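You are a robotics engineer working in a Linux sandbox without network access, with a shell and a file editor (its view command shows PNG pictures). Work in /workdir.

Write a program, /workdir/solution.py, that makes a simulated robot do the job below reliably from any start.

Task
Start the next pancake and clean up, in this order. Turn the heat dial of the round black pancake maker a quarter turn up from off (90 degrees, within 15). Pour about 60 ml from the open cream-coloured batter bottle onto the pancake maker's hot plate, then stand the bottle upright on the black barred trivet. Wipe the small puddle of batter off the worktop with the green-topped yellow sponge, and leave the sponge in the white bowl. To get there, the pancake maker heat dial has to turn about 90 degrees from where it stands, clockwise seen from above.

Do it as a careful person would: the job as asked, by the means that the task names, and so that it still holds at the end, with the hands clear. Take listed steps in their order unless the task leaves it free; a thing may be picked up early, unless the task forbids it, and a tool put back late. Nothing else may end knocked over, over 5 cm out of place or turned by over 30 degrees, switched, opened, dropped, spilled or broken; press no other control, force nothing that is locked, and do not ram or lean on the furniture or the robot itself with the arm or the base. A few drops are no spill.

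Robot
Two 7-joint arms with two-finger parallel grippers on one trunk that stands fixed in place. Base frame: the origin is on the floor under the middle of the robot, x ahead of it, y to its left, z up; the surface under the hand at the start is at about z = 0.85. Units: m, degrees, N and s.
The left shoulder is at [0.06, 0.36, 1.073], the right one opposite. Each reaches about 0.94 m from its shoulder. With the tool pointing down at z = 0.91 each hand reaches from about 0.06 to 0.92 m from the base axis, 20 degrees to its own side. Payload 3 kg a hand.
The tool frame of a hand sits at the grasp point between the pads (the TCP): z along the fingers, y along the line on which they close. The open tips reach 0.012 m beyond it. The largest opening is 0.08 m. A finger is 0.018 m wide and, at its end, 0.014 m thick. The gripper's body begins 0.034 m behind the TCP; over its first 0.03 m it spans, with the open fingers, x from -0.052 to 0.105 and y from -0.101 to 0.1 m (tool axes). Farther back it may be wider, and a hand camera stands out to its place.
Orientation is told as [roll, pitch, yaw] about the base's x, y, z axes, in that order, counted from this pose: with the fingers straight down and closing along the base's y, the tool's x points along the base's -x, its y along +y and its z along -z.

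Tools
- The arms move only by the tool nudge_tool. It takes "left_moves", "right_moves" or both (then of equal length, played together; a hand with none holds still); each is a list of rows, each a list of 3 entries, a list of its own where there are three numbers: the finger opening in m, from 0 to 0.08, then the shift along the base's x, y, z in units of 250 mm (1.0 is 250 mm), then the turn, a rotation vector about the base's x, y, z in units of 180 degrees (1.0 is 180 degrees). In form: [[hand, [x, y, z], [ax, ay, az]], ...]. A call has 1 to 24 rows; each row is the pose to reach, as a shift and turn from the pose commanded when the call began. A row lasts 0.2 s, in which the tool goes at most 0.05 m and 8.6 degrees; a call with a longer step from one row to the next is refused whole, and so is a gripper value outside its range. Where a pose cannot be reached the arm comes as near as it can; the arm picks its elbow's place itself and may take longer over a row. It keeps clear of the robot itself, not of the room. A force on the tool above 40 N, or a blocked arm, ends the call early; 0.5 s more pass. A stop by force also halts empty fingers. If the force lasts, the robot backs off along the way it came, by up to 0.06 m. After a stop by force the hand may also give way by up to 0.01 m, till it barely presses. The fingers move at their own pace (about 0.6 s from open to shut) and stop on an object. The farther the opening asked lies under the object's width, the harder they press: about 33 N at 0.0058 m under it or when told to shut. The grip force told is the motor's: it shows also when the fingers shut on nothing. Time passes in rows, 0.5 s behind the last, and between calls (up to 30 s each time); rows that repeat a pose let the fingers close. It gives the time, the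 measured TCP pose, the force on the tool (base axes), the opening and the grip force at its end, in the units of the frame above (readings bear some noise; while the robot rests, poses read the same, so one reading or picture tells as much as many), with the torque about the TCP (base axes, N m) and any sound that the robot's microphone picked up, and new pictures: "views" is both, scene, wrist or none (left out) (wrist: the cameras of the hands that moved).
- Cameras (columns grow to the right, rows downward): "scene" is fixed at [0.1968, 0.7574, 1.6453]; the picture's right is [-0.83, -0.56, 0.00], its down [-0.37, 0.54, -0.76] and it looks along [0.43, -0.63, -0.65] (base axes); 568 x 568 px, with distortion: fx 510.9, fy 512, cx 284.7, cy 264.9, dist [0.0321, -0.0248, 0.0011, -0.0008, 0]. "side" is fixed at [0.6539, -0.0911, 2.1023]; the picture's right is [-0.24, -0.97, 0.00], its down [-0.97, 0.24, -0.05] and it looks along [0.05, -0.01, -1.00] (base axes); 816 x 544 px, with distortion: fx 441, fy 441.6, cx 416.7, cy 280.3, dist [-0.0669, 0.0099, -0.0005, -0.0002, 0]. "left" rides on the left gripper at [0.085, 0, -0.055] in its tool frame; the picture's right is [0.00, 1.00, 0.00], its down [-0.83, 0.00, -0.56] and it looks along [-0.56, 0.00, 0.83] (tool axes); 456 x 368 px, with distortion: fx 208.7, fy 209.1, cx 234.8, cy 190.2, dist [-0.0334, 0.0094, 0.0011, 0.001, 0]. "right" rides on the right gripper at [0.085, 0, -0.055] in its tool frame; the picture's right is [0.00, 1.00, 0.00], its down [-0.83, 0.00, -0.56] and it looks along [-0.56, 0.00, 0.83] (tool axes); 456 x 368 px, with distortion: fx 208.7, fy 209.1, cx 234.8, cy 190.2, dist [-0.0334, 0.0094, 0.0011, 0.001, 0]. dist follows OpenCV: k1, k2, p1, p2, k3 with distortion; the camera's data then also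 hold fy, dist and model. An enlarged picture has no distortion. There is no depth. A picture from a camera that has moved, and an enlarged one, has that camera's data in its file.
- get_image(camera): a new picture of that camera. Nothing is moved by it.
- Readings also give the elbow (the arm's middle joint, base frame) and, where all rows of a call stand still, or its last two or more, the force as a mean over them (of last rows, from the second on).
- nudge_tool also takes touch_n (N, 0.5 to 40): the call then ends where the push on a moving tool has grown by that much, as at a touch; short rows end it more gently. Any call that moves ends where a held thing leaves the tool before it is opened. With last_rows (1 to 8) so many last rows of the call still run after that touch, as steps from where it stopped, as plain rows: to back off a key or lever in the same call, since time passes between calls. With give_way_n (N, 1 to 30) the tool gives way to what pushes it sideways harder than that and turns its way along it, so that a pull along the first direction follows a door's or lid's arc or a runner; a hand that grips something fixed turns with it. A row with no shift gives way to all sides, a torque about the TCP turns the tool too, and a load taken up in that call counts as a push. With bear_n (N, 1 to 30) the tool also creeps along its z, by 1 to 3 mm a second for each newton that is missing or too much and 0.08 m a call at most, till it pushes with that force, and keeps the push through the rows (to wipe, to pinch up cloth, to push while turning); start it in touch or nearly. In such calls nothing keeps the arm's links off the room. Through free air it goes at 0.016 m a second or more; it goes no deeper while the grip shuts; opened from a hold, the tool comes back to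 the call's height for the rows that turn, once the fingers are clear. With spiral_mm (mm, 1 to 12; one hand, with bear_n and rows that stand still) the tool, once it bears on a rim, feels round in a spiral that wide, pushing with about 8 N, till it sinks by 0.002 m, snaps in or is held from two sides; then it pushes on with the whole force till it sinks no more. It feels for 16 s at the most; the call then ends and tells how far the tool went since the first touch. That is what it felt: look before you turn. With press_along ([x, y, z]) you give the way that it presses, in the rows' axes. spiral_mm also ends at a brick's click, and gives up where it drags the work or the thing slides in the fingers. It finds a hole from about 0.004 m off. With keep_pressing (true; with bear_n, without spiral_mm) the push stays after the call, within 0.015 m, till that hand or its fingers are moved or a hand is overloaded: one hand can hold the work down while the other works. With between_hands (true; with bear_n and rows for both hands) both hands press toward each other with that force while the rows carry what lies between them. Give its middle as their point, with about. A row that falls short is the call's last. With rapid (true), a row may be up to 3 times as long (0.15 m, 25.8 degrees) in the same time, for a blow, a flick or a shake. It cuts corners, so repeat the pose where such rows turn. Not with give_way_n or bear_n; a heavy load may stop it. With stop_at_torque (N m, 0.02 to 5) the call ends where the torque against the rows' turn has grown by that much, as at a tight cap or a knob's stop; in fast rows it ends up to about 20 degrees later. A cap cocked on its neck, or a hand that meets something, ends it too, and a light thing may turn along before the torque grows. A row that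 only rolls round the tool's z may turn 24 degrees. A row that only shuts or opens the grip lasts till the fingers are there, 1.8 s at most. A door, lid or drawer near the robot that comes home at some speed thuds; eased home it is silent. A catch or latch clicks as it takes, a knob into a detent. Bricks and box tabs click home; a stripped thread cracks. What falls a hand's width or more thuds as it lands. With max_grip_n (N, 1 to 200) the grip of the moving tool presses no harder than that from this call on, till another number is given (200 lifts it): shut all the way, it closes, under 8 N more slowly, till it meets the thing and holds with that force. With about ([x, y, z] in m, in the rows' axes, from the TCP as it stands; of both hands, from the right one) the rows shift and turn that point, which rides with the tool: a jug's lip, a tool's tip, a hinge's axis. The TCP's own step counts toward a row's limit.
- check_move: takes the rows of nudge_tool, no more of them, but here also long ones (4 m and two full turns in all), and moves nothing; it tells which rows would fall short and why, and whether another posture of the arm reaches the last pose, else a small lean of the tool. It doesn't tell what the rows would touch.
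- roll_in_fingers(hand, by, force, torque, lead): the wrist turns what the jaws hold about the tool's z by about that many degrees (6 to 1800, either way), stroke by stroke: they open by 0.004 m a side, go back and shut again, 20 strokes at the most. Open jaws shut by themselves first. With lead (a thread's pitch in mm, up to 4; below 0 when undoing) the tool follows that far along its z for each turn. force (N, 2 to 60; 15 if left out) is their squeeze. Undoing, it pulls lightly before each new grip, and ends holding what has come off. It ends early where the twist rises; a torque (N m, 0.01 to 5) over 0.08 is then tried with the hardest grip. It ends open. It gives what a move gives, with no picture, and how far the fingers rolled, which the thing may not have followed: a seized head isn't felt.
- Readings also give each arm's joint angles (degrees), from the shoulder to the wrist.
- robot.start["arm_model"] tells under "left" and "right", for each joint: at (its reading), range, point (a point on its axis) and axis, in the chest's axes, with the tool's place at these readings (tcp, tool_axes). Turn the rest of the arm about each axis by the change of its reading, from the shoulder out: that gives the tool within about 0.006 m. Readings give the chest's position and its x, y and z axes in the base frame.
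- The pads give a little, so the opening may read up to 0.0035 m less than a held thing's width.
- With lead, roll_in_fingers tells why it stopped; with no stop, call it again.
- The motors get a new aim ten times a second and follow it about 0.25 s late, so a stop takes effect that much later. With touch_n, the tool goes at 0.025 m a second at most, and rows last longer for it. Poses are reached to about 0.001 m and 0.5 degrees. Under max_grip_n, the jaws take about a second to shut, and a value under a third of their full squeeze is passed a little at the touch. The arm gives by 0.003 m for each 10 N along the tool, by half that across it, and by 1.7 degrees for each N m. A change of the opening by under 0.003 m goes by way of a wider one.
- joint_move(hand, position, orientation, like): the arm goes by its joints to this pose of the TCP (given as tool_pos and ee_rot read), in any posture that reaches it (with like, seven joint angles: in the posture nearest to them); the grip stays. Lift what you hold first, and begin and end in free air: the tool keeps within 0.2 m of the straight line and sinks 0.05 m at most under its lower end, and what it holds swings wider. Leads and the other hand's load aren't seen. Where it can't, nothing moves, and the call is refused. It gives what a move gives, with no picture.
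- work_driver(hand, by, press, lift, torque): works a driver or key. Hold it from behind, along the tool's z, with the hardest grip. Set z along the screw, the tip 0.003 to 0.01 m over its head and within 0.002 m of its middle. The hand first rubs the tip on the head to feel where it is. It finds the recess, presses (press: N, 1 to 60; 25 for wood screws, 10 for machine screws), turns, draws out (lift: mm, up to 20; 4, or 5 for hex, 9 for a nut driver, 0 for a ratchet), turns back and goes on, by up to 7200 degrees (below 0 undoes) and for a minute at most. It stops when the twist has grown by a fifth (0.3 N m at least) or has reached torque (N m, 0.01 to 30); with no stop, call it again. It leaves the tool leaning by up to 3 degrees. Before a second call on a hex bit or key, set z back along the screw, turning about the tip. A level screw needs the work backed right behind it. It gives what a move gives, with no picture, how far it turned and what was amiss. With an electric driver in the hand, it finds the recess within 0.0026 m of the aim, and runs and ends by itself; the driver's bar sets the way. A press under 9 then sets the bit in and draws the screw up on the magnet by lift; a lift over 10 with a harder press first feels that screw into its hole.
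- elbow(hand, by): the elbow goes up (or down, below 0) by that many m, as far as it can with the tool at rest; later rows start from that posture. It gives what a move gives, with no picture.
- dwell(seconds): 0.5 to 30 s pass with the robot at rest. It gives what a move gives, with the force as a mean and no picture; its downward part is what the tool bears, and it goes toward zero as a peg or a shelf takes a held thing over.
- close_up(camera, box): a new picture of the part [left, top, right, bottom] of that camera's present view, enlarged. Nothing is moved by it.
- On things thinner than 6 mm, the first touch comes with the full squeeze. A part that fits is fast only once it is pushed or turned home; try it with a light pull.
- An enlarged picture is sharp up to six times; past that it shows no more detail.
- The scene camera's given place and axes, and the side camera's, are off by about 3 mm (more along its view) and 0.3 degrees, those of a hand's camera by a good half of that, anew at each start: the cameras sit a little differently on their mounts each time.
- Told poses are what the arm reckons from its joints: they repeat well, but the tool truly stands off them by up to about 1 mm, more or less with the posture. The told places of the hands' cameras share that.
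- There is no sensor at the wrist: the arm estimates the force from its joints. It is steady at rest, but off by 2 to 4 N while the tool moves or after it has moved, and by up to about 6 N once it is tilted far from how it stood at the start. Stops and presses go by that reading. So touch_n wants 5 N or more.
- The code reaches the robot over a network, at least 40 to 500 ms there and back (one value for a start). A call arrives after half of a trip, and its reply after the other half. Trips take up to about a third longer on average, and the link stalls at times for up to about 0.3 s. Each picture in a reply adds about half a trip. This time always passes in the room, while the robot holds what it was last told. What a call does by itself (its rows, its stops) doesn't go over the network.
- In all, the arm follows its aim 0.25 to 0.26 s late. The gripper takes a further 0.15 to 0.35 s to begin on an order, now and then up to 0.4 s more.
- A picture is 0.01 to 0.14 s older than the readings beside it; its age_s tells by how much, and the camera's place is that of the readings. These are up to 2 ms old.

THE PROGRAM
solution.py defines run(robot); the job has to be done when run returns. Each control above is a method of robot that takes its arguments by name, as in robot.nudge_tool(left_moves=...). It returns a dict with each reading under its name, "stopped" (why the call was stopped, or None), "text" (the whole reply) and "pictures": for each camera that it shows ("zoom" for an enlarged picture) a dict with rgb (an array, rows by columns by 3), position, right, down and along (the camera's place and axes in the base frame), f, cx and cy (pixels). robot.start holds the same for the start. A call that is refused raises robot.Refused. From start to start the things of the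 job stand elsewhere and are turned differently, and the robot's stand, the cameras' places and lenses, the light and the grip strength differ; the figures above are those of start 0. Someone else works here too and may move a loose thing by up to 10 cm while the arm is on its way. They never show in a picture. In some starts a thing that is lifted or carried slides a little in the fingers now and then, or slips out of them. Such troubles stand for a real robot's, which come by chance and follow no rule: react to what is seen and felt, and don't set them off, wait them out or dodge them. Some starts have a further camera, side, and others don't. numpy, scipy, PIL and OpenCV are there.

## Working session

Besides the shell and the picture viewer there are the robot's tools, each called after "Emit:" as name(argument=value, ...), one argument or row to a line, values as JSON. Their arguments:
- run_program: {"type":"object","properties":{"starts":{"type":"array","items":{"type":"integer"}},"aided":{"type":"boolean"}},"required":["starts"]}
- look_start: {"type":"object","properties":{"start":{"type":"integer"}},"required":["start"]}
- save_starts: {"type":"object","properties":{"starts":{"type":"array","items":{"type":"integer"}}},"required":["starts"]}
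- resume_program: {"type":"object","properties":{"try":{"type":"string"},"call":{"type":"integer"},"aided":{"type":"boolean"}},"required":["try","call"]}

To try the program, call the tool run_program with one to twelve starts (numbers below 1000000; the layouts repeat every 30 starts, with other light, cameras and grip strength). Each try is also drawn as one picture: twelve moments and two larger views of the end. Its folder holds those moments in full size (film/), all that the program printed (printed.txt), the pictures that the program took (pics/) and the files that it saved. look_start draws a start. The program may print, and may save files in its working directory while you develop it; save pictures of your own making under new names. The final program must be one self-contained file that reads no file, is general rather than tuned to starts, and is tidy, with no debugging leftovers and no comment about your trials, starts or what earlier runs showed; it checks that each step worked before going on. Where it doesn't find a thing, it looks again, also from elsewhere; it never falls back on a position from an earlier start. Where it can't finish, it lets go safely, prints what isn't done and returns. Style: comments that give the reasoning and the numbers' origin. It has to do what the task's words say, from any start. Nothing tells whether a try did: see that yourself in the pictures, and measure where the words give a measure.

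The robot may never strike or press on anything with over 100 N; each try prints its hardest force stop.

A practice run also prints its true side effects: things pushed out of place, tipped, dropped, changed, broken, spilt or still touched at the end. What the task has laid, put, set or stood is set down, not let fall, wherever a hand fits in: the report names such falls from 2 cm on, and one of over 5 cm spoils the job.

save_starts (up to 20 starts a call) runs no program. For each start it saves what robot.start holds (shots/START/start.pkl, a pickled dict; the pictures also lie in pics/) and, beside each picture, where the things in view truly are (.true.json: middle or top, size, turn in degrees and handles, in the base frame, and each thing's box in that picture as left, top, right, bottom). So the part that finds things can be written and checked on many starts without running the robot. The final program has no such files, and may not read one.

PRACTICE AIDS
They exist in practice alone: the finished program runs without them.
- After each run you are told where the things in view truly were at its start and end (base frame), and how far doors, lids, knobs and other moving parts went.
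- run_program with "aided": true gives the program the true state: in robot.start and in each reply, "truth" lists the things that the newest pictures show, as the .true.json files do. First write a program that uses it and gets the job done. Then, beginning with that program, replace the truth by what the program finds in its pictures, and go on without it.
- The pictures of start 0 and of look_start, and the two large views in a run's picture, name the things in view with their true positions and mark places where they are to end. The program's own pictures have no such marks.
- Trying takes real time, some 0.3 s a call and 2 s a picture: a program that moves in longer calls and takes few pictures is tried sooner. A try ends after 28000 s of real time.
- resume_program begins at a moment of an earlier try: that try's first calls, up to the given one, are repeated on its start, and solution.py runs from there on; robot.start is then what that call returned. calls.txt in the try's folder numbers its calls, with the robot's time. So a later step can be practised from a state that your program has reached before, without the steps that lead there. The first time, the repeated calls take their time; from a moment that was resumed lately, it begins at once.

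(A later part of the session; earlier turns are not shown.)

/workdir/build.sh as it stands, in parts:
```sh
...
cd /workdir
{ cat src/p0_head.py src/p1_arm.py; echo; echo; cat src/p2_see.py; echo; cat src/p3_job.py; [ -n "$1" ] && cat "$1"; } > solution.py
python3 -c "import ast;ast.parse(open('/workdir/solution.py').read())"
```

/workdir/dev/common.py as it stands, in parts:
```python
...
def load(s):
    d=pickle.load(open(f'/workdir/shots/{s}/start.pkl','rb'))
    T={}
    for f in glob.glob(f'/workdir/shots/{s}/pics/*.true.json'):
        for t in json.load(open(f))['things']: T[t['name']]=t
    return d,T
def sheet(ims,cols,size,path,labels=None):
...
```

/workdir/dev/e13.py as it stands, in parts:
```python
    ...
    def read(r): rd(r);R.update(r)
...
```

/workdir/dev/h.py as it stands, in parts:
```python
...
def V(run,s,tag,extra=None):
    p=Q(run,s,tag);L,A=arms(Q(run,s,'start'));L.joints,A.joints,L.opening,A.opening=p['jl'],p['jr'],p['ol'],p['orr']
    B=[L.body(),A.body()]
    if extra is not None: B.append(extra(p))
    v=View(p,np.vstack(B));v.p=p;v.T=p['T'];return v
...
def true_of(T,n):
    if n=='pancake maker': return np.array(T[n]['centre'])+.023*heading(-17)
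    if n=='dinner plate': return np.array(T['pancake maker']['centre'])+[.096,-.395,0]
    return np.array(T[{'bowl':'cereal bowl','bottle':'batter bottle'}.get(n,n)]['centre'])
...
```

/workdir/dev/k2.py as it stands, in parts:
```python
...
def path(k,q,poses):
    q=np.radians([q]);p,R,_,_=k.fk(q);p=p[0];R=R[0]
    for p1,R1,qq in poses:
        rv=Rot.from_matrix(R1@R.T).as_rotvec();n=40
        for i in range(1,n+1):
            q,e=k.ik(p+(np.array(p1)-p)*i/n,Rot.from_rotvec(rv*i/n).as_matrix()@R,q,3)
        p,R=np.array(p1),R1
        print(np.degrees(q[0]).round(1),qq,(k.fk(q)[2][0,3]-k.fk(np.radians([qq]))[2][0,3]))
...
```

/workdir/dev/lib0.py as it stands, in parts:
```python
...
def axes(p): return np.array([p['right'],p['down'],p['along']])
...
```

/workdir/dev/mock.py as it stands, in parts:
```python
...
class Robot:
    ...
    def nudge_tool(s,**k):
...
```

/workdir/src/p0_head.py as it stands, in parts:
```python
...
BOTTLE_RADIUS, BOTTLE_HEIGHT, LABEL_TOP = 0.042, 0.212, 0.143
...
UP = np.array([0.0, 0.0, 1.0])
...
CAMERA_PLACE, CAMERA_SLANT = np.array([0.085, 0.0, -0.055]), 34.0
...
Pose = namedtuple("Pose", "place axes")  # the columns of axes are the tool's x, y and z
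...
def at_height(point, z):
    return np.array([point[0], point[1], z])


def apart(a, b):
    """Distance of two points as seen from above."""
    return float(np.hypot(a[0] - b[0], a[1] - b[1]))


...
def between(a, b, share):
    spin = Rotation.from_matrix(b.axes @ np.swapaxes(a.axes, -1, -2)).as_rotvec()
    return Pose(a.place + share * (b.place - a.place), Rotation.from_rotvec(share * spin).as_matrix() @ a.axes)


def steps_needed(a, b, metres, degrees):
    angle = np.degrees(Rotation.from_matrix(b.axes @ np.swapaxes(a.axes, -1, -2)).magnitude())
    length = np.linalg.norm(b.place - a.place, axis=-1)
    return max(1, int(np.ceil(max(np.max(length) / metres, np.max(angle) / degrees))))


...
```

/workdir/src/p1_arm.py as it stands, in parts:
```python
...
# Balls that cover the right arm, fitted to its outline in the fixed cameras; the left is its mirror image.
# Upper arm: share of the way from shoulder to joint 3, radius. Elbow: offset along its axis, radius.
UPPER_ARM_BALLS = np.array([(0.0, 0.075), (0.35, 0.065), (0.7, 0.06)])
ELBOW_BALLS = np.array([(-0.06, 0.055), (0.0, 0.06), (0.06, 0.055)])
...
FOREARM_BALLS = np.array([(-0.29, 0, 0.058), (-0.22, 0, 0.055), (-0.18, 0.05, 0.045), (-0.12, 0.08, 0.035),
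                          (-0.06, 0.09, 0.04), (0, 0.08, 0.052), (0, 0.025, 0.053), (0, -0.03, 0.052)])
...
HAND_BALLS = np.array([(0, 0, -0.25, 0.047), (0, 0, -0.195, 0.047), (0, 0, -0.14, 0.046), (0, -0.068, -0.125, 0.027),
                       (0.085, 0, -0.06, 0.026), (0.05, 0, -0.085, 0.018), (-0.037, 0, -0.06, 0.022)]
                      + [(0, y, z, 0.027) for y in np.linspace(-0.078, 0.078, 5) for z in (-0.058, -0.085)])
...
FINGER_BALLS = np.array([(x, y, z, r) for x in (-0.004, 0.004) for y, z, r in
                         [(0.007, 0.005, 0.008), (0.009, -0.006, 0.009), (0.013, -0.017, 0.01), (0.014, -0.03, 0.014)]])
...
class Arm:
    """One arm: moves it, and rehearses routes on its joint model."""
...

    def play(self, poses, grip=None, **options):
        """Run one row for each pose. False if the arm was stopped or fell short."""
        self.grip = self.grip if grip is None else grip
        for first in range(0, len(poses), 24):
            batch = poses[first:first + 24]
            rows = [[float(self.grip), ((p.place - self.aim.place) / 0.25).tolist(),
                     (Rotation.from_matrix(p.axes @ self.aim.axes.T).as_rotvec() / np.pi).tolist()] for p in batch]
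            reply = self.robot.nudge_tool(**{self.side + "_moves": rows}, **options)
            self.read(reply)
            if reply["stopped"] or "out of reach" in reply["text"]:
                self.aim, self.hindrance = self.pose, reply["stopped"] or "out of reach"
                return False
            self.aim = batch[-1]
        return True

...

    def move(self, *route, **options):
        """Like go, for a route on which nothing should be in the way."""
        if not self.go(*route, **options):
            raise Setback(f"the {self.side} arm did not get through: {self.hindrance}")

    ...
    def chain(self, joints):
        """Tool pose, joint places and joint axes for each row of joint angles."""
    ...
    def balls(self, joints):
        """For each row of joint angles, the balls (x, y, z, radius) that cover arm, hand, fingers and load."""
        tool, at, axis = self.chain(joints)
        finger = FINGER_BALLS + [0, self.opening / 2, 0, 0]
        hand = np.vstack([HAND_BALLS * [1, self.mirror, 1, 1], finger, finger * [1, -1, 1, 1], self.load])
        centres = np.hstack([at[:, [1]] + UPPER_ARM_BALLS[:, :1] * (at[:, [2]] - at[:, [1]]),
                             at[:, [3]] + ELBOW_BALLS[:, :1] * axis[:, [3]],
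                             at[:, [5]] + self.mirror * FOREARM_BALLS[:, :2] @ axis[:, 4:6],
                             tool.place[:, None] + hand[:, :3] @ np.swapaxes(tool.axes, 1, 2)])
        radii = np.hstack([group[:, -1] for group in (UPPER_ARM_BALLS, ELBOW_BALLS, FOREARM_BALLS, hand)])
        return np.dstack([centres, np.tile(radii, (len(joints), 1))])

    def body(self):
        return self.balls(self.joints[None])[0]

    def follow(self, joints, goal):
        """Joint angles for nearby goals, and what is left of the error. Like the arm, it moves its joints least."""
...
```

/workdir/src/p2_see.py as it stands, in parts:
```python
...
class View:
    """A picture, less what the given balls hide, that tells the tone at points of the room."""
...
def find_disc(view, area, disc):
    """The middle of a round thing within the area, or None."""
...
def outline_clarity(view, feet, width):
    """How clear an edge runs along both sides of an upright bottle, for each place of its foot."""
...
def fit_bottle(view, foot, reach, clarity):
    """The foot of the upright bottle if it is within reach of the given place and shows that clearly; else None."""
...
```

```bash
cd /workdir; grep -l check_move dev/*.py; grep -h -i -m3 -E "fall short|can be reached|all rows" runs/0*/printed.txt | cut -c1-300 | head -5; cat > dev/s1.py <<'E'
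import sys,re,glob,json,warnings;warnings.simplefilter('ignore')
sys.path.insert(0,'/workdir/dev')
for f in ('p0_head','p1_arm','p2_see'): exec(open(f'/workdir/src/{f}.py').read())
def pic(f):
    p=json.load(open(f[:-3]+'json'));p['rgb']=cv2.imread(f)[...,::-1].copy();return p
def tool(p):
    C=np.array([p['right'],p['down'],p['along']]).T;s,c=np.sin(np.radians(34)),np.cos(np.radians(34))
    R=C@np.array([[0,1,0],[-c,0,-s],[-s,0,c]]);return Pose(np.array(p['position'])-R@CAMERA_PLACE,R)
def hand(t):
    f=FINGER_BALLS+[0,.04,0,0];h=np.vstack([HAND_BALLS,f,f*[1,-1,1,1]]);return np.c_[t.place+h[:,:3]@t.axes.T,h[:,3]]
if __name__=='__main__':
  ims=[];lab=[]
  for d in sorted(glob.glob('/workdir/runs/01[67]_*')):
    L=[l for l in open(d+'/trace.txt') if ' rel' in l];F=sorted(glob.glob(d+'/pics/*right.png'));assert len(L)==len(F)
    p=pic(F[0]);cast=View(p,hand(tool(p))).cast;o=[];last=None
    for l,f in zip(L,F):
        v=eval(l.split('rel')[1].split(' yaw')[0]);op=float(l.split(' o')[1][:6]) if not l.startswith('open') else 0
        if l[:4] in('carr','back') and op>.072 and (last is None or abs(v[0]-last)>1.5):
            last=v[0];p=pic(f);t=tool(p);V=View(p,hand(t),cast)
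            dz,dd=np.mgrid[-.08:.011:.002,-.004:.016:.001]
            feet=t.place+(dd+.018)[...,None]*t.axes[:,2]+(dz-.095)[...,None]*UP
            s=np.max([outline_clarity(V,feet+k*t.axes[:,1],.0015) for k in(-.002,0,.002)],0).max(1)
            o.append('%d:%d(%.2f/%.2f)'%(v[0]-11,dz[s.argmax(),0]*1e3,s.max(),s[-10:].max()))
            if v[0]<0 and len(ims)<5 or len(ims)==0: ims.append(p['rgb']);lab.append(int(v[0]-11))
    print(d[-11:],' '.join(o))
  from common import sheet
  sheet(ims,3,(456,368),'/tmp/a.png',lab)
E
python3 dev/s1.py
```

```text
dev/e1.py
{'stopped': None, 'text': 'right hand would fall short: row 2 (row 2: the arm is stretched; short by 0.507 m and 0.0 degrees; no clear posture reaches the last pose from here)', 'right hand would fall short': 'row 2 (row 2: the arm is stretched; short by 0.507 m and 0.0 degrees; no clear posture rea
/016_start0 
/016_start1 0:-4(0.89/0.89) -5:-9(0.62/0.55) -64:-66(0.74/0.45) 0:-2(0.95/0.95)
016_start11 0:-2(0.91/0.91)
016_start12 -46:-52(0.70/0.42) -51:-50(0.70/0.47) 0:0(0.89/0.89) -1:-2(0.91/0.91)
016_start13 0:0(0.88/0.88) 1:0(0.88/0.88)
016_start36 0:0(0.79/0.79) -2:-6(0.81/0.81) 0:0(0.84/0.84) 1:2(0.84/0.84)
016_start41 0:0(0.89/0.89)
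016_start42 0:-2(0.94/0.94)
016_start43 0:0(0.94/0.94) -3:-4(0.78/0.78) 0:0(0.92/0.92) -2:-4(0.81/0.81)
/016_start9 -26:-26(0.77/0.46) -29:-30(0.86/0.49) 0:0(0.90/0.90) -1:-4(0.87/0.87) -3:-6(0.83/0.83)
/017_start0 -1:2(0.86/0.86) 0:2(0.77/0.77)
/017_start1 0:-4(0.75/0.75) -8:-11(0.82/0.78) 0:-2(0.85/0.85) -1:-2(0.90/0.90) 0:-4(0.85/0.85) -2:-9(0.75/0.74)
017_start11 0:0(0.83/0.83) -1:-6(0.93/0.93) -6:-78(0.55/0.44)
017_start12 1:2(0.75/0.75) -1:-2(0.82/0.82) 0:2(0.72/0.72) -43:-44(0.65/0.40) -45:-44(0.69/0.49) 0:2(0.78/0.78)
017_start36 0:0(0.83/0.83) -2:-4(0.77/0.77) 0:2(0.95/0.95) -2:-7(0.78/0.78) -4:-4(0.78/0.78) 0:2(0.84/0.84) -3:-2(0.91/0.91)
017_start42 0:2(0.84/0.84)
017_start43 0:0(0.79/0.79)
/017_start9 0:0(0.86/0.86) -2:-7(0.82/0.82) 0:-4(0.80/0.80) -4:-70(0.56/0.46) 0:-2(0.84/0.84) -1:-2(0.80/0.80)
```

View /tmp/a.png

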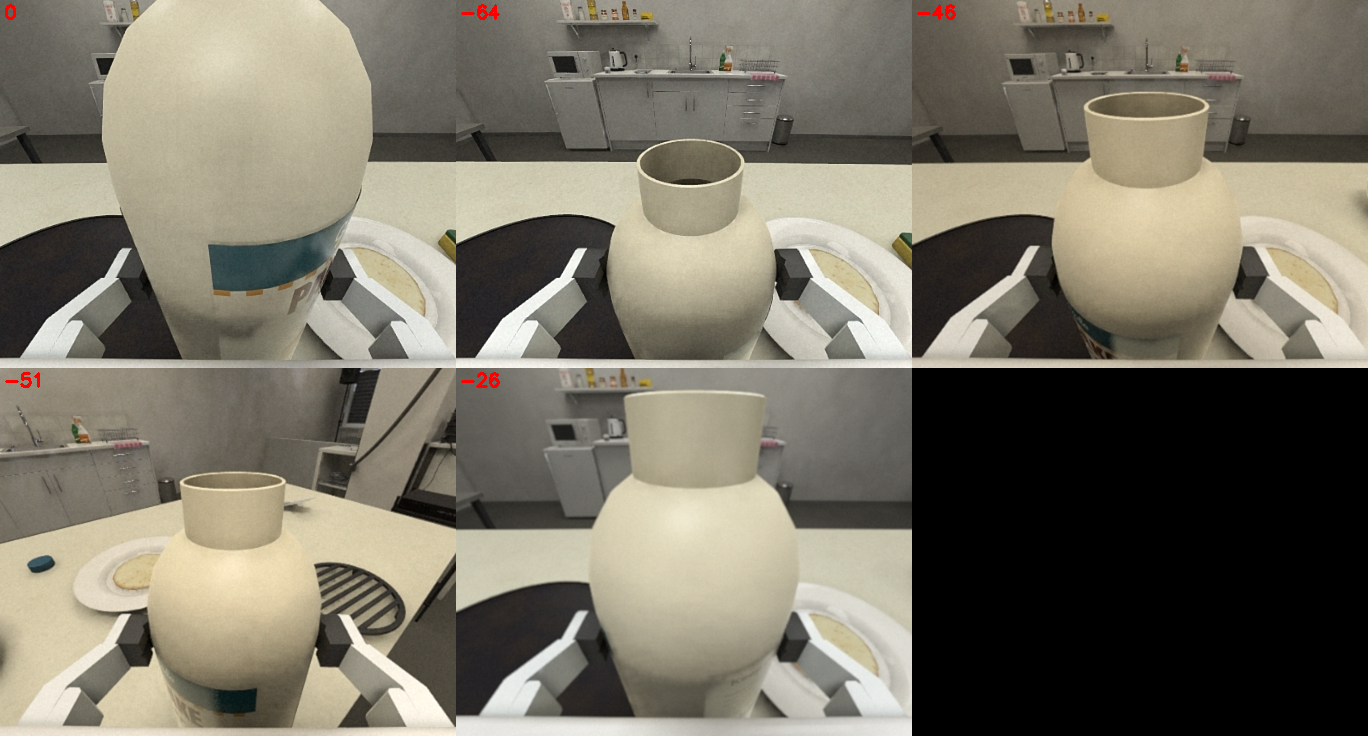

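```bash
cd /workdir && python3 - <<'E'
s=open('src/p1_arm.py').read()
def rep(a,b):
    global s
    assert s.count(a)==1,(s.count(a),a)
    s=s.replace(a,b)
rep('''# Upper arm: share of the way from shoulder to joint 3, radius. Elbow: offset along its axis, radius.
''','''# Shoulder and elbow: offset along the joint's axis, radius. Upper arm: share of the way to joint 3, radius.
SHOULDER_BALLS = np.array([(-0.07, 0.062), (0.07, 0.062)])
''')
rep('''        centres = np.hstack([at[:, [1]] + UPPER_ARM_BALLS''','''        centres = np.hstack([at[:, [1]] + SHOULDER_BALLS[:, :1] * axis[:, [1]],
                             at[:, [1]] + UPPER_ARM_BALLS''')
rep('''        radii = np.hstack([group[:, -1] for group in (UPPER_ARM_BALLS, ELBOW_BALLS, FOREARM_BALLS, hand)])
''','''        radii = np.hstack([part[:, -1] for part in (SHOULDER_BALLS, UPPER_ARM_BALLS, ELBOW_BALLS, FOREARM_BALLS, hand)])
''')
i,j=s.index('    def play('),s.index('    def move(')
s=s[:i]+'''    def rows(self, poses):
        return {self.side + "_moves": [
            [float(self.grip), ((pose.place - self.aim.place) / 0.25).tolist(),
             (Rotation.from_matrix(pose.axes @ self.aim.axes.T).as_rotvec() / np.pi).tolist()] for pose in poses]}

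    def steps(self, route, pace, swing):
        """Poses that lead straight from one of the route to the next, at most pace metres and swing degrees apart."""
        poses, last = [], self.aim
        for pose in route:
            n = steps_needed(last, pose, pace, swing)
            poses += [between(last, pose, (i + 1) / n) for i in range(n)]
            last = pose
        return poses

    def reaches(self, route):
        """The robot's own verdict on a route; 24 such steps stay within the 4 m and two turns that it checks."""
        return "fall short" not in self.robot.check_move(**self.rows(self.steps(route, 0.16, 29)[:24]))["text"]

    def play(self, poses, grip=None, **options):
        """Run one row for each pose. False if the arm was stopped or fell short."""
        self.grip = self.grip if grip is None else grip
        for first in range(0, len(poses), 24):
            batch = poses[first:first + 24]
            reply = self.robot.nudge_tool(**self.rows(batch), **options)
            self.read(reply)
            if reply["stopped"] or "out of reach" in reply["text"]:
                self.aim, self.hindrance = self.pose, reply["stopped"] or "out of reach"
                return False
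            self.aim = batch[-1]
        return True

    def go(self, *route, grip=None, pace=0.04, swing=7.0, **options):
        return self.play(self.steps(route, pace, swing), grip, **options)

'''+s[j:]
open('src/p1_arm.py','w').write(s)
E
cat > /tmp/t.py <<'E'
import sys;sys.path.insert(0,'/workdir/dev')
from common import load
for f in ('p0_head','p1_arm'): exec(open(f'/workdir/src/{f}.py').read())
import types
d,T=load(1);R=types.SimpleNamespace(start=d);L=Arm(R,'left');A=Arm(R,'right')
L.joints=np.radians([-24,-18,-6,111,-2,86,-30.]);A.joints=np.radians([38,22,46,106,-76,133,-46.])
q=A.joints[None];t=A.chain(q)[0];print(t.place)
for k in range(10):
    q,e=A.follow(q,Pose(t.place-[0,0,.022*k],t.axes));b=A.balls(q)[0];n=L.body()
    D=np.linalg.norm(b[:,None,:3]-n[:,:3],axis=-1)-b[:,3:]-n[:,3];print(round(1.155-.022*k,3),D.min().round(3),np.unravel_index(D.argmin(),D.shape),b[np.unravel_index(D.argmin(),D.shape)[0]].round(2))
print(L.pivots[:2],L.spindles[:2])
E
python3 /tmp/t.py
```

```text
[[0.35790608 0.04447679 1.15954708]]
1.155 0.042 (np.int64(16), np.int64(0)) [0.2  0.24 1.16 0.05]
1.133 0.031 (np.int64(16), np.int64(0)) [0.2  0.24 1.14 0.05]
1.111 0.022 (np.int64(16), np.int64(0)) [0.2  0.24 1.11 0.05]
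1.089 0.017 (np.int64(16), np.int64(0)) [0.2  0.24 1.09 0.05]
1.067 0.016 (np.int64(16), np.int64(0)) [0.2  0.24 1.07 0.05]
1.045 0.018 (np.int64(16), np.int64(0)) [0.2  0.24 1.05 0.05]
1.023 0.025 (np.int64(16), np.int64(0)) [0.2  0.24 1.03 0.05]
1.001 0.034 (np.int64(16), np.int64(0)) [0.2  0.24 1.   0.05]
0.979 0.045 (np.int64(14), np.int64(0)) [0.18 0.17 1.05 0.05]
0.957 0.049 (np.int64(15), np.int64(0)) [0.22 0.2  1.05 0.05]
[[0.060244 0.360076 1.073   ]
 [0.060244 0.360076 1.073   ]] [[ 0.          0.         -1.        ]
 [ 0.19179487  0.98143504  0.        ]]
```

```bash
cd /workdir && cat dev/h.py | cut -c1-260; ls runs/013_start11/*.pkl | xargs -n1 basename | tr '\n' ' '
```

```text
import sys,time,types,glob,os
sys.path.insert(0,'/workdir/dev')
from common import *
for f in ('p0_head','p1_arm','p2_see'): exec(open(f'/workdir/src/{f}.py').read())
def arms(start):
    r=types.SimpleNamespace(start=start);return Arm(r,'left'),Arm(r,'right')
def V(run,s,tag,extra=None):
    p=Q(run,s,tag);L,A=arms(Q(run,s,'start'));L.joints,A.joints,L.opening,A.opening=p['jl'],p['jr'],p['ol'],p['orr']
    B=[L.body(),A.body()]
    if extra is not None: B.append(extra(p))
    v=View(p,np.vstack(B));v.p=p;v.T=p['T'];return v
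def bottle_of(p):
    c=np.array(p['T']['batter bottle']['centre'])
    return np.array([(*c[:2],c[2]-.106+h,r) for h,r in [(h,.045) for h in np.linspace(.015,.16,6)]+[(.2,.024)]])
def sponge_of(p):
    P,R=p['tr'];return np.array([(*(P+R@[x,y,.008]),.024) for x in(-.03,0,.03) for y in(-.015,.015)])
def show(v): return np.where(np.isnan(v.tones),(v.p['rgb']*[1,.5,.5]),np.clip(np.exp(np.nan_to_num(v.tones))*200,0,255)).astype(np.uint8)
def true_of(T,n):
    if n=='pancake maker': return np.array(T[n]['centre'])+.023*heading(-17)
    if n=='dinner plate': return np.array(T['pancake maker']['centre'])+[.096,-.395,0]
    return np.array(T[{'bowl':'cereal bowl','bottle':'batter bottle'}.get(n,n)]['centre'])
def fm(c,t,n=2):
    l=' '.join('%.2f'%x for x in np.ravel(LOG));LOG.clear()
    return ('   none  ' if c is None else ' '.join('%4d'%x for x in ((c[:n]-t[:n])*1000).round()))+' '+l
x_b0_right.pkl x_b0_scene.pkl x_b1_right.pkl x_b2_right.pkl x_b3_right.pkl x_b4_right.pkl x_b5_right.pkl x_b6_right.pkl x_b7_right.pkl x_b8_right.pkl x_b9_right.pkl x_b9_scene.pkl x_d0_left.pkl x_d0z_left.pkl x_d1_left.pkl x_d1z_left.pkl x_o0_right.pkl x_o0_scene.pkl x_o1_right.pkl x_o2_right.pkl x_o3_right.pkl x_o4_right.pkl x_o4_scene.pkl x_park_left.pkl x_s1_left.pkl x_s1_right.pkl x_s1_scene.pkl x_start.pkl x_t0_left.pkl x_t0_right.pkl x_t0_scene.pkl x_t1_right.pkl x_t2_right.pkl x_t3_right.pkl x_w0_right.pkl x_w1_right.pkl x_w2_right.pkl x_w3_right.pkl x_w4_right.pkl x_w5_right.pkl x_w6_right.pkl 
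```

```bash
cd /workdir && cat > /tmp/t.py <<'E'
import warnings;warnings.simplefilter('ignore')
exec(open('/workdir/dev/h.py').read())
from multiprocessing import Pool
def one(f):
    s=int(f.split('start')[1].split('/')[0]);tag=f.split('x_')[1][:-4]
    v=V(13,s,tag);t=true_of(v.T,'bottle');fl=.868 if t[2]>.965 else .85
    if t[2]>.98 or v.T['batter bottle']['tilt']>5: return None
    LOG.clear();m=find_disc(v,WORK_AREA,Disc(0.018, fl + BOTTLE_HEIGHT, 0.016, dim_cream))
    if m is None: return (tag,s,None,LOG[0],0)
    fit_bottle(v,at_height(m,fl),.006,0);return (tag,s,apart(m,t),*LOG)
F=[f for f in glob.glob('/workdir/runs/013_*/x_*_*.pkl') if f.split('x_')[1][:2] in('b0','s1','t3','w0','o4','o3','o0','pa','w4')]
R=[r for r in Pool(2).map(one,F) if r]
print('false',sorted([(round(r[3],2),round(r[4],2),r[0],r[1],round(r[2],2)) for r in R if r[2] and r[2]>.025])[::-1][:25])
for tag in sorted({r[0] for r in R}): print(tag,' '.join('%.2f/%.2f/%d'%(r[3],r[4],r[2]*1e3) for r in R if r[0]==tag and r[2] is not None and r[2]<=.025))
print([(r[1],round(r[3],2)) for r in R if r[0]=='b0_right' and r[2] is None])
E
OMP_NUM_THREADS=1 OPENBLAS_NUM_THREADS=1 python3 /tmp/t.py | sed 's/np.float[36][24]//g'
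```

```text
false [((0.83), (0.23), 'o4_scene', 19, 0.29), ((0.8), (0.35), 'o4_scene', 12, 0.33), ((0.73), (0.18), 'b0_scene', 10, 0.22), ((0.72), (0.13), 'o0_scene', 19, 0.22), ((0.69), (0.3), 's1_left', 8, 0.33), ((0.67), (0.27), 'o0_scene', 11, 0.4), ((0.65), (0.29), 's1_scene', 7, 0.14), ((0.65), (0.24), 's1_right', 7, 0.13), ((0.6), (0.3), 'park_left', 6, 0.19)]
b0_right 0.95/0.70/3 0.92/0.63/4 0.91/0.67/2 0.96/0.69/1 0.94/0.65/1 0.89/0.71/3 0.96/0.77/2 0.93/0.63/1 0.94/0.70/2 0.95/0.68/3 0.94/0.72/1 0.93/0.72/3
b0_scene 0.84/0.93/7 0.79/0.88/10 0.74/0.84/5 0.89/0.79/12 0.91/0.90/7 0.74/0.81/13 0.87/0.76/5 0.93/0.89/9 0.92/0.80/5
o0_right 
o0_scene 0.70/0.88/9 0.73/0.83/9 0.94/0.85/11 0.95/0.92/6
o3_right 
o4_right 0.91/0.79/2
o4_scene 0.71/0.81/9 0.93/0.87/11 0.94/0.82/10 0.95/0.90/7 0.67/0.52/2
park_left 
s1_left 0.93/0.70/6 0.86/0.63/2 0.72/0.61/1 0.91/0.60/4
s1_right 0.88/0.69/1 0.91/0.60/1 0.92/0.63/2 0.91/0.66/3 0.86/0.67/3 0.94/0.66/3 0.86/0.62/8
s1_scene 0.83/0.92/7 0.78/0.89/10 0.91/0.83/13 0.77/0.83/5 0.92/0.85/6 0.90/0.91/7 0.76/0.91/14 0.89/0.76/5 0.91/0.92/9 0.94/0.74/5 0.88/0.80/4
t3_right 0.97/0.76/2 0.95/0.75/2 0.93/0.73/2 0.95/0.71/3 0.93/0.71/1 0.95/0.78/2
w0_right 0.95/0.58/2
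w4_right 
[]
```

```bash
cat > /tmp/m.py <<'E'
import numpy as np
rng=np.random.default_rng(0)
S=np.array([1.1,2.3,1.3,1.3,1.9,1.0,2.6,2.0,1.8,2.1,1.1,1.6,1.4,1.9,2.7,1.3,1.6,1.5,2.2,4.2,1.7,3.1,5.5,2.9,1.3,1.6,2.2,.9,1.3,2.,2.9,1.5,2.1,1.5,1.3,2.8,1.3,2.3,2.2,3.9,1.7])
class Lost(Exception): pass
def sim(th,near,bern):
    x=[0];n=0
    def seg(l):
        k=rng.poisson(l) if not bern else rng.binomial(int(np.ceil(l/.3)),l/np.ceil(l/.3))
        x[0]+=S[rng.integers(len(S),size=k)].sum()
        if x[0]>6.5: raise Lost
    def back(): seg(.12 if near else .3);seg(.1);x[0]=0
    try:
        far=True
        while 1:
            n+=1;seg(.2)
            if x[0]>th[0]: seg(.1);x[0]=0;continue
            seg(.3 if far else .12)
            if x[0]>th[1]: back();far=not near;continue
            break
        seg(.55)
        if x[0]>th[2]:
            back()
            while 1:
                n+=1;seg(.2)
                if x[0]>th[0]: seg(.1);x[0]=0;continue
                break
            seg(.5 if near else .35)
        else: seg(.55)
        seg(.1);return 0,n
    except Lost: return 1,n
for bern in(0,1):
  for near in (0,1):
    for th in [(9,9,9),(.8,.8,.8),(2.5,2.5,2.5),(.8,2.5,.8),(.8,1.6,1.6),(.8,.8,-1)]:
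        r=np.mean([sim(th,near,bern) for _ in range(8000)],0);print(bern,near,th,r.round(3))
E
python3 /tmp/m.py
```

```text
0 0 (9, 9, 9) [0.14 1.  ]
0 0 (0.8, 0.8, 0.8) [0.076 2.045]
0 0 (2.5, 2.5, 2.5) [0.101 1.35 ]
0 0 (0.8, 2.5, 0.8) [0.083 1.891]
0 0 (0.8, 1.6, 1.6) [0.085 1.751]
0 0 (0.8, 0.8, -1) [0.076 2.743]
0 1 (9, 9, 9) [0.142 1.   ]
0 1 (0.8, 0.8, 0.8) [0.058 2.033]
0 1 (2.5, 2.5, 2.5) [0.081 1.368]
0 1 (0.8, 2.5, 0.8) [0.057 1.917]
0 1 (0.8, 1.6, 1.6) [0.062 1.738]
0 1 (0.8, 0.8, -1) [0.058 2.74 ]
1 0 (9, 9, 9) [0.132 1.   ]
1 0 (0.8, 0.8, 0.8) [0.046 2.28 ]
1 0 (2.5, 2.5, 2.5) [0.07 1.38]
1 0 (0.8, 2.5, 0.8) [0.054 2.   ]
1 0 (0.8, 1.6, 1.6) [0.054 1.863]
1 0 (0.8, 0.8, -1) [0.049 2.947]
1 1 (9, 9, 9) [0.123 1.   ]
1 1 (0.8, 0.8, 0.8) [0.028 2.232]
1 1 (2.5, 2.5, 2.5) [0.056 1.389]
1 1 (0.8, 2.5, 0.8) [0.038 2.045]
1 1 (0.8, 1.6, 1.6) [0.038 1.848]
1 1 (0.8, 0.8, -1) [0.03  2.872]
```

```bash
cd /workdir && cat build.sh && wc -l src/*.py dev/mock.py dev/trace.py && cat src/p0_head.py && cat src/p1_arm.py
```

```text
#!/bin/sh
cd /workdir
{ cat src/p0_head.py src/p1_arm.py; echo; echo; cat src/p2_see.py; echo; cat src/p3_job.py; [ -n "$1" ] && cat "$1"; } > solution.py
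python3 -c "import ast;ast.parse(open('/workdir/solution.py').read())"
  117 src/p0_head.py
  163 src/p1_arm.py
  215 src/p2_see.py
  553 src/p3_job.py
   57 dev/mock.py
   35 dev/trace.py
 1140 total
"""Start the next pancake and clean up.

The left hand turns the heat dial and serves as a movable eye. The right hand
pours, stands the bottle on the trivet, wipes the puddle up and leaves the
sponge in the bowl. Things are found by their known shape and colour, looked
for again just before they are touched, and every step is checked by sight or
by feel. Units are metres, degrees, newtons and millilitres, in the base frame.
"""
from collections import namedtuple
from itertools import product

import cv2
import numpy as np
from scipy import ndimage
from scipy.spatial.transform import Rotation

# Sizes of the things themselves; tops are heights above the floor.
WORKTOP, HOT_PLATE_TOP, TRIVET_TOP, BOWL_TOP = 0.85, 0.916, 0.868, 0.918
DIAL_FROM_MIDDLE, DIAL_HEIGHT, DIAL_LEAN, KNOB_HEIGHT = 0.181, 0.888, 23.4, 0.014
SPONGE_LENGTH, SPONGE_WIDTH, SPONGE_THICKNESS = 0.09, 0.06, 0.032
BOTTLE_RADIUS, BOTTLE_HEIGHT, LABEL_TOP = 0.042, 0.212, 0.143
# Points on the bottle's body, shoulder and neck: radius, height over the foot, change of radius with height.
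BOTTLE_PROFILE = np.array([(BOTTLE_RADIUS, h, 0) for h in np.linspace(0.02, 0.148, 9)]
                          + [(0.0413, 0.157, -0.11), (0.039, 0.168, -0.37), (0.0365, 0.175, -0.37),
                             (0.033, 0.1812, -0.89), (0.029, 0.1857, -0.89)]
                          + [(0.02, h, 0) for h in (0.197, 0.203, 0.209)])

OPEN, SHUT = 0.08, 0.0
UP = np.array([0.0, 0.0, 1.0])
# The hand camera's place in the tool frame, and the angle of its view to the fingers.
CAMERA_PLACE, CAMERA_SLANT = np.array([0.085, 0.0, -0.055]), 34.0


class Setback(Exception):
    """A step did not go as it should; the message says what was seen or felt."""


# ---------------------------------------------------------------- geometry

Pose = namedtuple("Pose", "place axes")  # the columns of axes are the tool's x, y and z


def unit(v):
    return v / np.linalg.norm(v, axis=-1, keepdims=True)


def heading(degrees):
    """Level unit vector(s) at that angle from the base's x."""
    a = np.radians(degrees)
    return np.stack([np.cos(a), np.sin(a), np.zeros_like(a)], axis=-1)


def bearing(v):
    return np.degrees(np.arctan2(v[1], v[0]))


def turn(axis, degrees):
    return Rotation.from_rotvec(np.radians(degrees) * np.asarray(axis, float)).as_matrix()


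def at_height(point, z):
    return np.array([point[0], point[1], z])


def apart(a, b):
    """Distance of two points as seen from above."""
    return float(np.hypot(a[0] - b[0], a[1] - b[1]))


def tool_axes(roll, pitch, yaw):
    """Tool axes for an orientation as the robot tells it."""
    return Rotation.from_euler("xyz", [roll, pitch, yaw], degrees=True).as_matrix() @ np.diag([-1.0, 1.0, -1.0])


def pointing(fingers, camera_side):
    """Tool axes from two unit vectors at right angles: along the fingers and toward the camera."""
    return np.column_stack([camera_side, np.cross(fingers, camera_side), fingers])


def shifted(pose, by):
    return Pose(pose.place + by, pose.axes)


def backed(pose, distance):
    return shifted(pose, -distance * pose.axes[:, 2])


def between(a, b, share):
    spin = Rotation.from_matrix(b.axes @ np.swapaxes(a.axes, -1, -2)).as_rotvec()
    return Pose(a.place + share * (b.place - a.place), Rotation.from_rotvec(share * spin).as_matrix() @ a.axes)


def steps_needed(a, b, metres, degrees):
    angle = np.degrees(Rotation.from_matrix(b.axes @ np.swapaxes(a.axes, -1, -2)).magnitude())
    length = np.linalg.norm(b.place - a.place, axis=-1)
    return max(1, int(np.ceil(max(np.max(length) / metres, np.max(angle) / degrees))))


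def raised(pose, z):
    return Pose(at_height(pose.place, max(z, pose.place[2])), pose.axes)


def turned(pose, point, axis, degrees):
    spin = turn(axis, degrees)
    return Pose(point + spin @ (pose.place - point), spin @ pose.axes)


def viewpoint(target, distance, slant, yaw, high=0.0):
    """Pose from which the hand camera sees the target so many degrees high in its picture.

    The line of sight slants from straight down toward yaw.
    """
    axes = tool_axes(0, CAMERA_SLANT - slant - high, yaw)
    sight = np.sin(np.radians(slant)) * heading(yaw) - np.cos(np.radians(slant)) * UP
    return Pose(target - distance * sight - axes @ CAMERA_PLACE, axes)


# ---------------------------------------------------------------- the arms

# Balls that cover the right arm, fitted to its outline in the fixed cameras; the left is its mirror image.
# Shoulder and elbow: offset along the joint's axis, radius. Upper arm: share of the way to joint 3, radius.
SHOULDER_BALLS = np.array([(-0.07, 0.062), (0.07, 0.062)])
UPPER_ARM_BALLS = np.array([(0.0, 0.075), (0.35, 0.065), (0.7, 0.06)])
ELBOW_BALLS = np.array([(-0.06, 0.055), (0.0, 0.06), (0.06, 0.055)])
# Forearm: offsets from the wrist along the axes of joints 5 and 6, radius.
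FOREARM_BALLS = np.array([(-0.29, 0, 0.058), (-0.22, 0, 0.055), (-0.18, 0.05, 0.045), (-0.12, 0.08, 0.035),
                          (-0.06, 0.09, 0.04), (0, 0.08, 0.052), (0, 0.025, 0.053), (0, -0.03, 0.052)])
# Hand: place in the tool frame, radius.
HAND_BALLS = np.array([(0, 0, -0.25, 0.047), (0, 0, -0.195, 0.047), (0, 0, -0.14, 0.046), (0, -0.068, -0.125, 0.027),
                       (0.085, 0, -0.06, 0.026), (0.05, 0, -0.085, 0.018), (-0.037, 0, -0.06, 0.022)]
                      + [(0, y, z, 0.027) for y in np.linspace(-0.078, 0.078, 5) for z in (-0.058, -0.085)])
# Finger: place in the tool frame with y counted from the pad's face, radius.
FINGER_BALLS = np.array([(x, y, z, r) for x in (-0.004, 0.004) for y, z, r in
                         [(0.007, 0.005, 0.008), (0.009, -0.006, 0.009), (0.013, -0.017, 0.01), (0.014, -0.03, 0.014)]])
# Obstacles are upright cylinders (x, y, radius, top). These two are always there: worktop and mast.
FIXTURES = [(0.0, 0.0, 9.0, WORKTOP), (-0.15, 0.0, 0.04, 3.0)]
NOTHING = np.zeros((0, 4))
ELBOW_STRETCHED = 27.0  # the reading of joint 4 at which the wrist is farthest from the shoulder


class Arm:
    """One arm: moves it, and rehearses routes on its joint model."""

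    def __init__(self, robot, side):
        self.robot, self.side = robot, side
        self.mirror = 1 if side == "right" else -1
        model = robot.start["arm_model"][side]
        chest, origin = np.array(robot.start["chest axes"]), np.array(robot.start["chest position"])
        self.rest, self.limits = np.radians(model["at"]), np.radians(model["range"])
        self.pivots, self.spindles = np.array(model["point"]) @ chest + origin, unit(np.array(model["axis"]) @ chest)
        self.rest_pose = Pose(np.array(model["tcp"]) @ chest + origin, (np.array(model["tool_axes"]) @ chest).T)
        self.read(robot.start)
        self.aim = self.pose  # rows count from the commanded pose, not from the measured one
        self.grip = min(self.opening, OPEN)
        self.hindrance = None
        self.load = NOTHING  # balls in the tool frame that cover what the hand holds

    def read(self, reply):
        self.pose = Pose(np.array(reply[self.side + "_tool_pos"]), tool_axes(*reply[self.side + "_ee_rot"]))
        self.opening = reply[self.side + "_opening"]
        self.force = np.array(reply[self.side + "_contact_force"])
        self.joints = np.radians(reply[self.side + "_joint angles"])

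    def rows(self, poses):
        return {self.side + "_moves": [
            [float(self.grip), ((pose.place - self.aim.place) / 0.25).tolist(),
             (Rotation.from_matrix(pose.axes @ self.aim.axes.T).as_rotvec() / np.pi).tolist()] for pose in poses]}

    def steps(self, route, pace, swing):
        """Poses that lead straight from one of the route to the next, at most pace metres and swing degrees apart."""
        poses, last = [], self.aim
        for pose in route:
            n = steps_needed(last, pose, pace, swing)
            poses += [between(last, pose, (i + 1) / n) for i in range(n)]
            last = pose
        return poses

    def reaches(self, route):
        """The robot's own verdict on a route; 24 such steps stay within the 4 m and two turns that it checks."""
        return "fall short" not in self.robot.check_move(**self.rows(self.steps(route, 0.16, 29)[:24]))["text"]

    def play(self, poses, grip=None, **options):
        """Run one row for each pose. False if the arm was stopped or fell short."""
        self.grip = self.grip if grip is None else grip
        for first in range(0, len(poses), 24):
            batch = poses[first:first + 24]
            reply = self.robot.nudge_tool(**self.rows(batch), **options)
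            self.read(reply)
            if reply["stopped"] or "out of reach" in reply["text"]:
                self.aim, self.hindrance = self.pose, reply["stopped"] or "out of reach"
                return False
            self.aim = batch[-1]
        return True

    def go(self, *route, grip=None, pace=0.04, swing=7.0, **options):
        return self.play(self.steps(route, pace, swing), grip, **options)

    def move(self, *route, **options):
        """Like go, for a route on which nothing should be in the way."""
        if not self.go(*route, **options):
            raise Setback(f"the {self.side} arm did not get through: {self.hindrance}")

    def set_grip(self, opening, **options):
        self.play([self.aim] * 2, opening, **options)

    def chain(self, joints):
        """Tool pose, joint places and joint axes for each row of joint angles."""
        spin, shift = np.tile(np.eye(3), (len(joints), 1, 1)), np.zeros((len(joints), 3))
        pivots, spindles = [], []
        for pivot, spindle, angle in zip(self.pivots, self.spindles, (joints - self.rest).T):
            pivots.append(spin @ pivot + shift)
            spindles.append(spin @ spindle)
            spin = spin @ Rotation.from_rotvec(np.outer(angle, spindle)).as_matrix()
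            shift = pivots[-1] - spin @ pivot
        tool = Pose(spin @ self.rest_pose.place + shift, spin @ self.rest_pose.axes)
        return tool, np.stack(pivots, 1), np.stack(spindles, 1)

    def balls(self, joints):
        """For each row of joint angles, the balls (x, y, z, radius) that cover arm, hand, fingers and load."""
        tool, at, axis = self.chain(joints)
        finger = FINGER_BALLS + [0, self.opening / 2, 0, 0]
        hand = np.vstack([HAND_BALLS * [1, self.mirror, 1, 1], finger, finger * [1, -1, 1, 1], self.load])
        centres = np.hstack([at[:, [1]] + SHOULDER_BALLS[:, :1] * axis[:, [1]],
                             at[:, [1]] + UPPER_ARM_BALLS[:, :1] * (at[:, [2]] - at[:, [1]]),
                             at[:, [3]] + ELBOW_BALLS[:, :1] * axis[:, [3]],
                             at[:, [5]] + self.mirror * FOREARM_BALLS[:, :2] @ axis[:, 4:6],
                             tool.place[:, None] + hand[:, :3] @ np.swapaxes(tool.axes, 1, 2)])
        radii = np.hstack([part[:, -1] for part in (SHOULDER_BALLS, UPPER_ARM_BALLS, ELBOW_BALLS, FOREARM_BALLS, hand)])
        return np.dstack([centres, np.tile(radii, (len(joints), 1))])

    def body(self):
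        return self.balls(self.joints[None])[0]

    def follow(self, joints, goal):
        """Joint angles for nearby goals, and what is left of the error. Like the arm, it moves its joints least."""
        for _ in range(3):
            tool, at, axis = self.chain(joints)
            twist = Rotation.from_matrix(goal.axes @ np.swapaxes(tool.axes, 1, 2)).as_rotvec()
            error = np.hstack([goal.place - tool.place, 0.3 * twist])
            rates = np.concatenate([np.cross(axis, tool.place[:, None] - at), 0.3 * axis], 2)
            change = rates @ np.linalg.solve(np.swapaxes(rates, 1, 2) @ rates + 1e-4 * np.eye(6), error[..., None])
            joints = np.clip(joints + np.clip(change[..., 0], -0.4, 0.4), *self.limits.T)
        return joints, np.linalg.norm(error, axis=1)

    def margins(self, joints, cylinders, neighbour):
        """For each row of joint angles, the metres left to each obstacle, to the other arm and to the joints' ends."""
        balls = self.balls(joints)[:, :, None]
        x, y, radius, top = np.array(FIXTURES + cylinders).T
        beside = np.hypot(balls[..., 0] - x, balls[..., 1] - y) - radius
        gaps = np.hypot(np.maximum(beside, 0), np.maximum(balls[..., 2] - top, 0)) - balls[..., 3]
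        gaps[:, -2 * len(FINGER_BALLS) - len(self.load):, 0] = np.inf  # fingers and load may near the worktop
        to_other = np.linalg.norm(balls[..., :3] - neighbour[:, :3], axis=-1) - balls[..., 3] - neighbour[:, 3]
        slack = np.degrees(np.hstack([joints - self.limits[:, 0], self.limits[:, 1] - joints]))
        # The robot keeps its arms some 3 cm apart. A degree left to a joint's end counts as 2 mm, and one left
        # to the stretched elbow as 0.5 mm: near that posture the arm no longer follows its model.
        return np.hstack([gaps.min(1), to_other.min(1) - 0.03, 0.002 * slack,
                          0.0005 * (np.degrees(joints[:, [3]]) - ELBOW_STRETCHED)])

    def rehearse(self, routes, obstacles, other):
        """The least room, in metres, that each route leaves; below zero it cannot be driven.

        Routes are equally long lists of poses, and obstacles has a list of cylinders for each of their legs.
        """
        joints = np.tile(self.joints, (len(routes), 1))
        last, room = self.chain(joints)[0], np.full(len(routes), np.inf)
        neighbour = other.body()
        for goals, cylinders in zip(zip(*routes), obstacles):
            goal = Pose(np.array([p.place for p in goals]), np.array([p.axes for p in goals]))
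            present = self.margins(self.joints[None], cylinders, neighbour)
            n = steps_needed(last, goal, 0.025, 6)
            for i in range(n):
                before = joints
                joints, error = self.follow(joints, between(last, goal, (i + 1) / n))
                margins = self.margins(joints, cylinders, neighbour)
                margins[margins > present - 0.003] = np.inf  # a tight place may always be left
                whirl = np.degrees(np.abs(joints - before).max(1))  # over 24 degrees a step at a singular posture
                room = np.minimum.reduce([room, margins.min(1), 0.002 * (24 - whirl),
                                          np.where(error > 0.002, -error, np.inf)])
            last = goal
        return room
```

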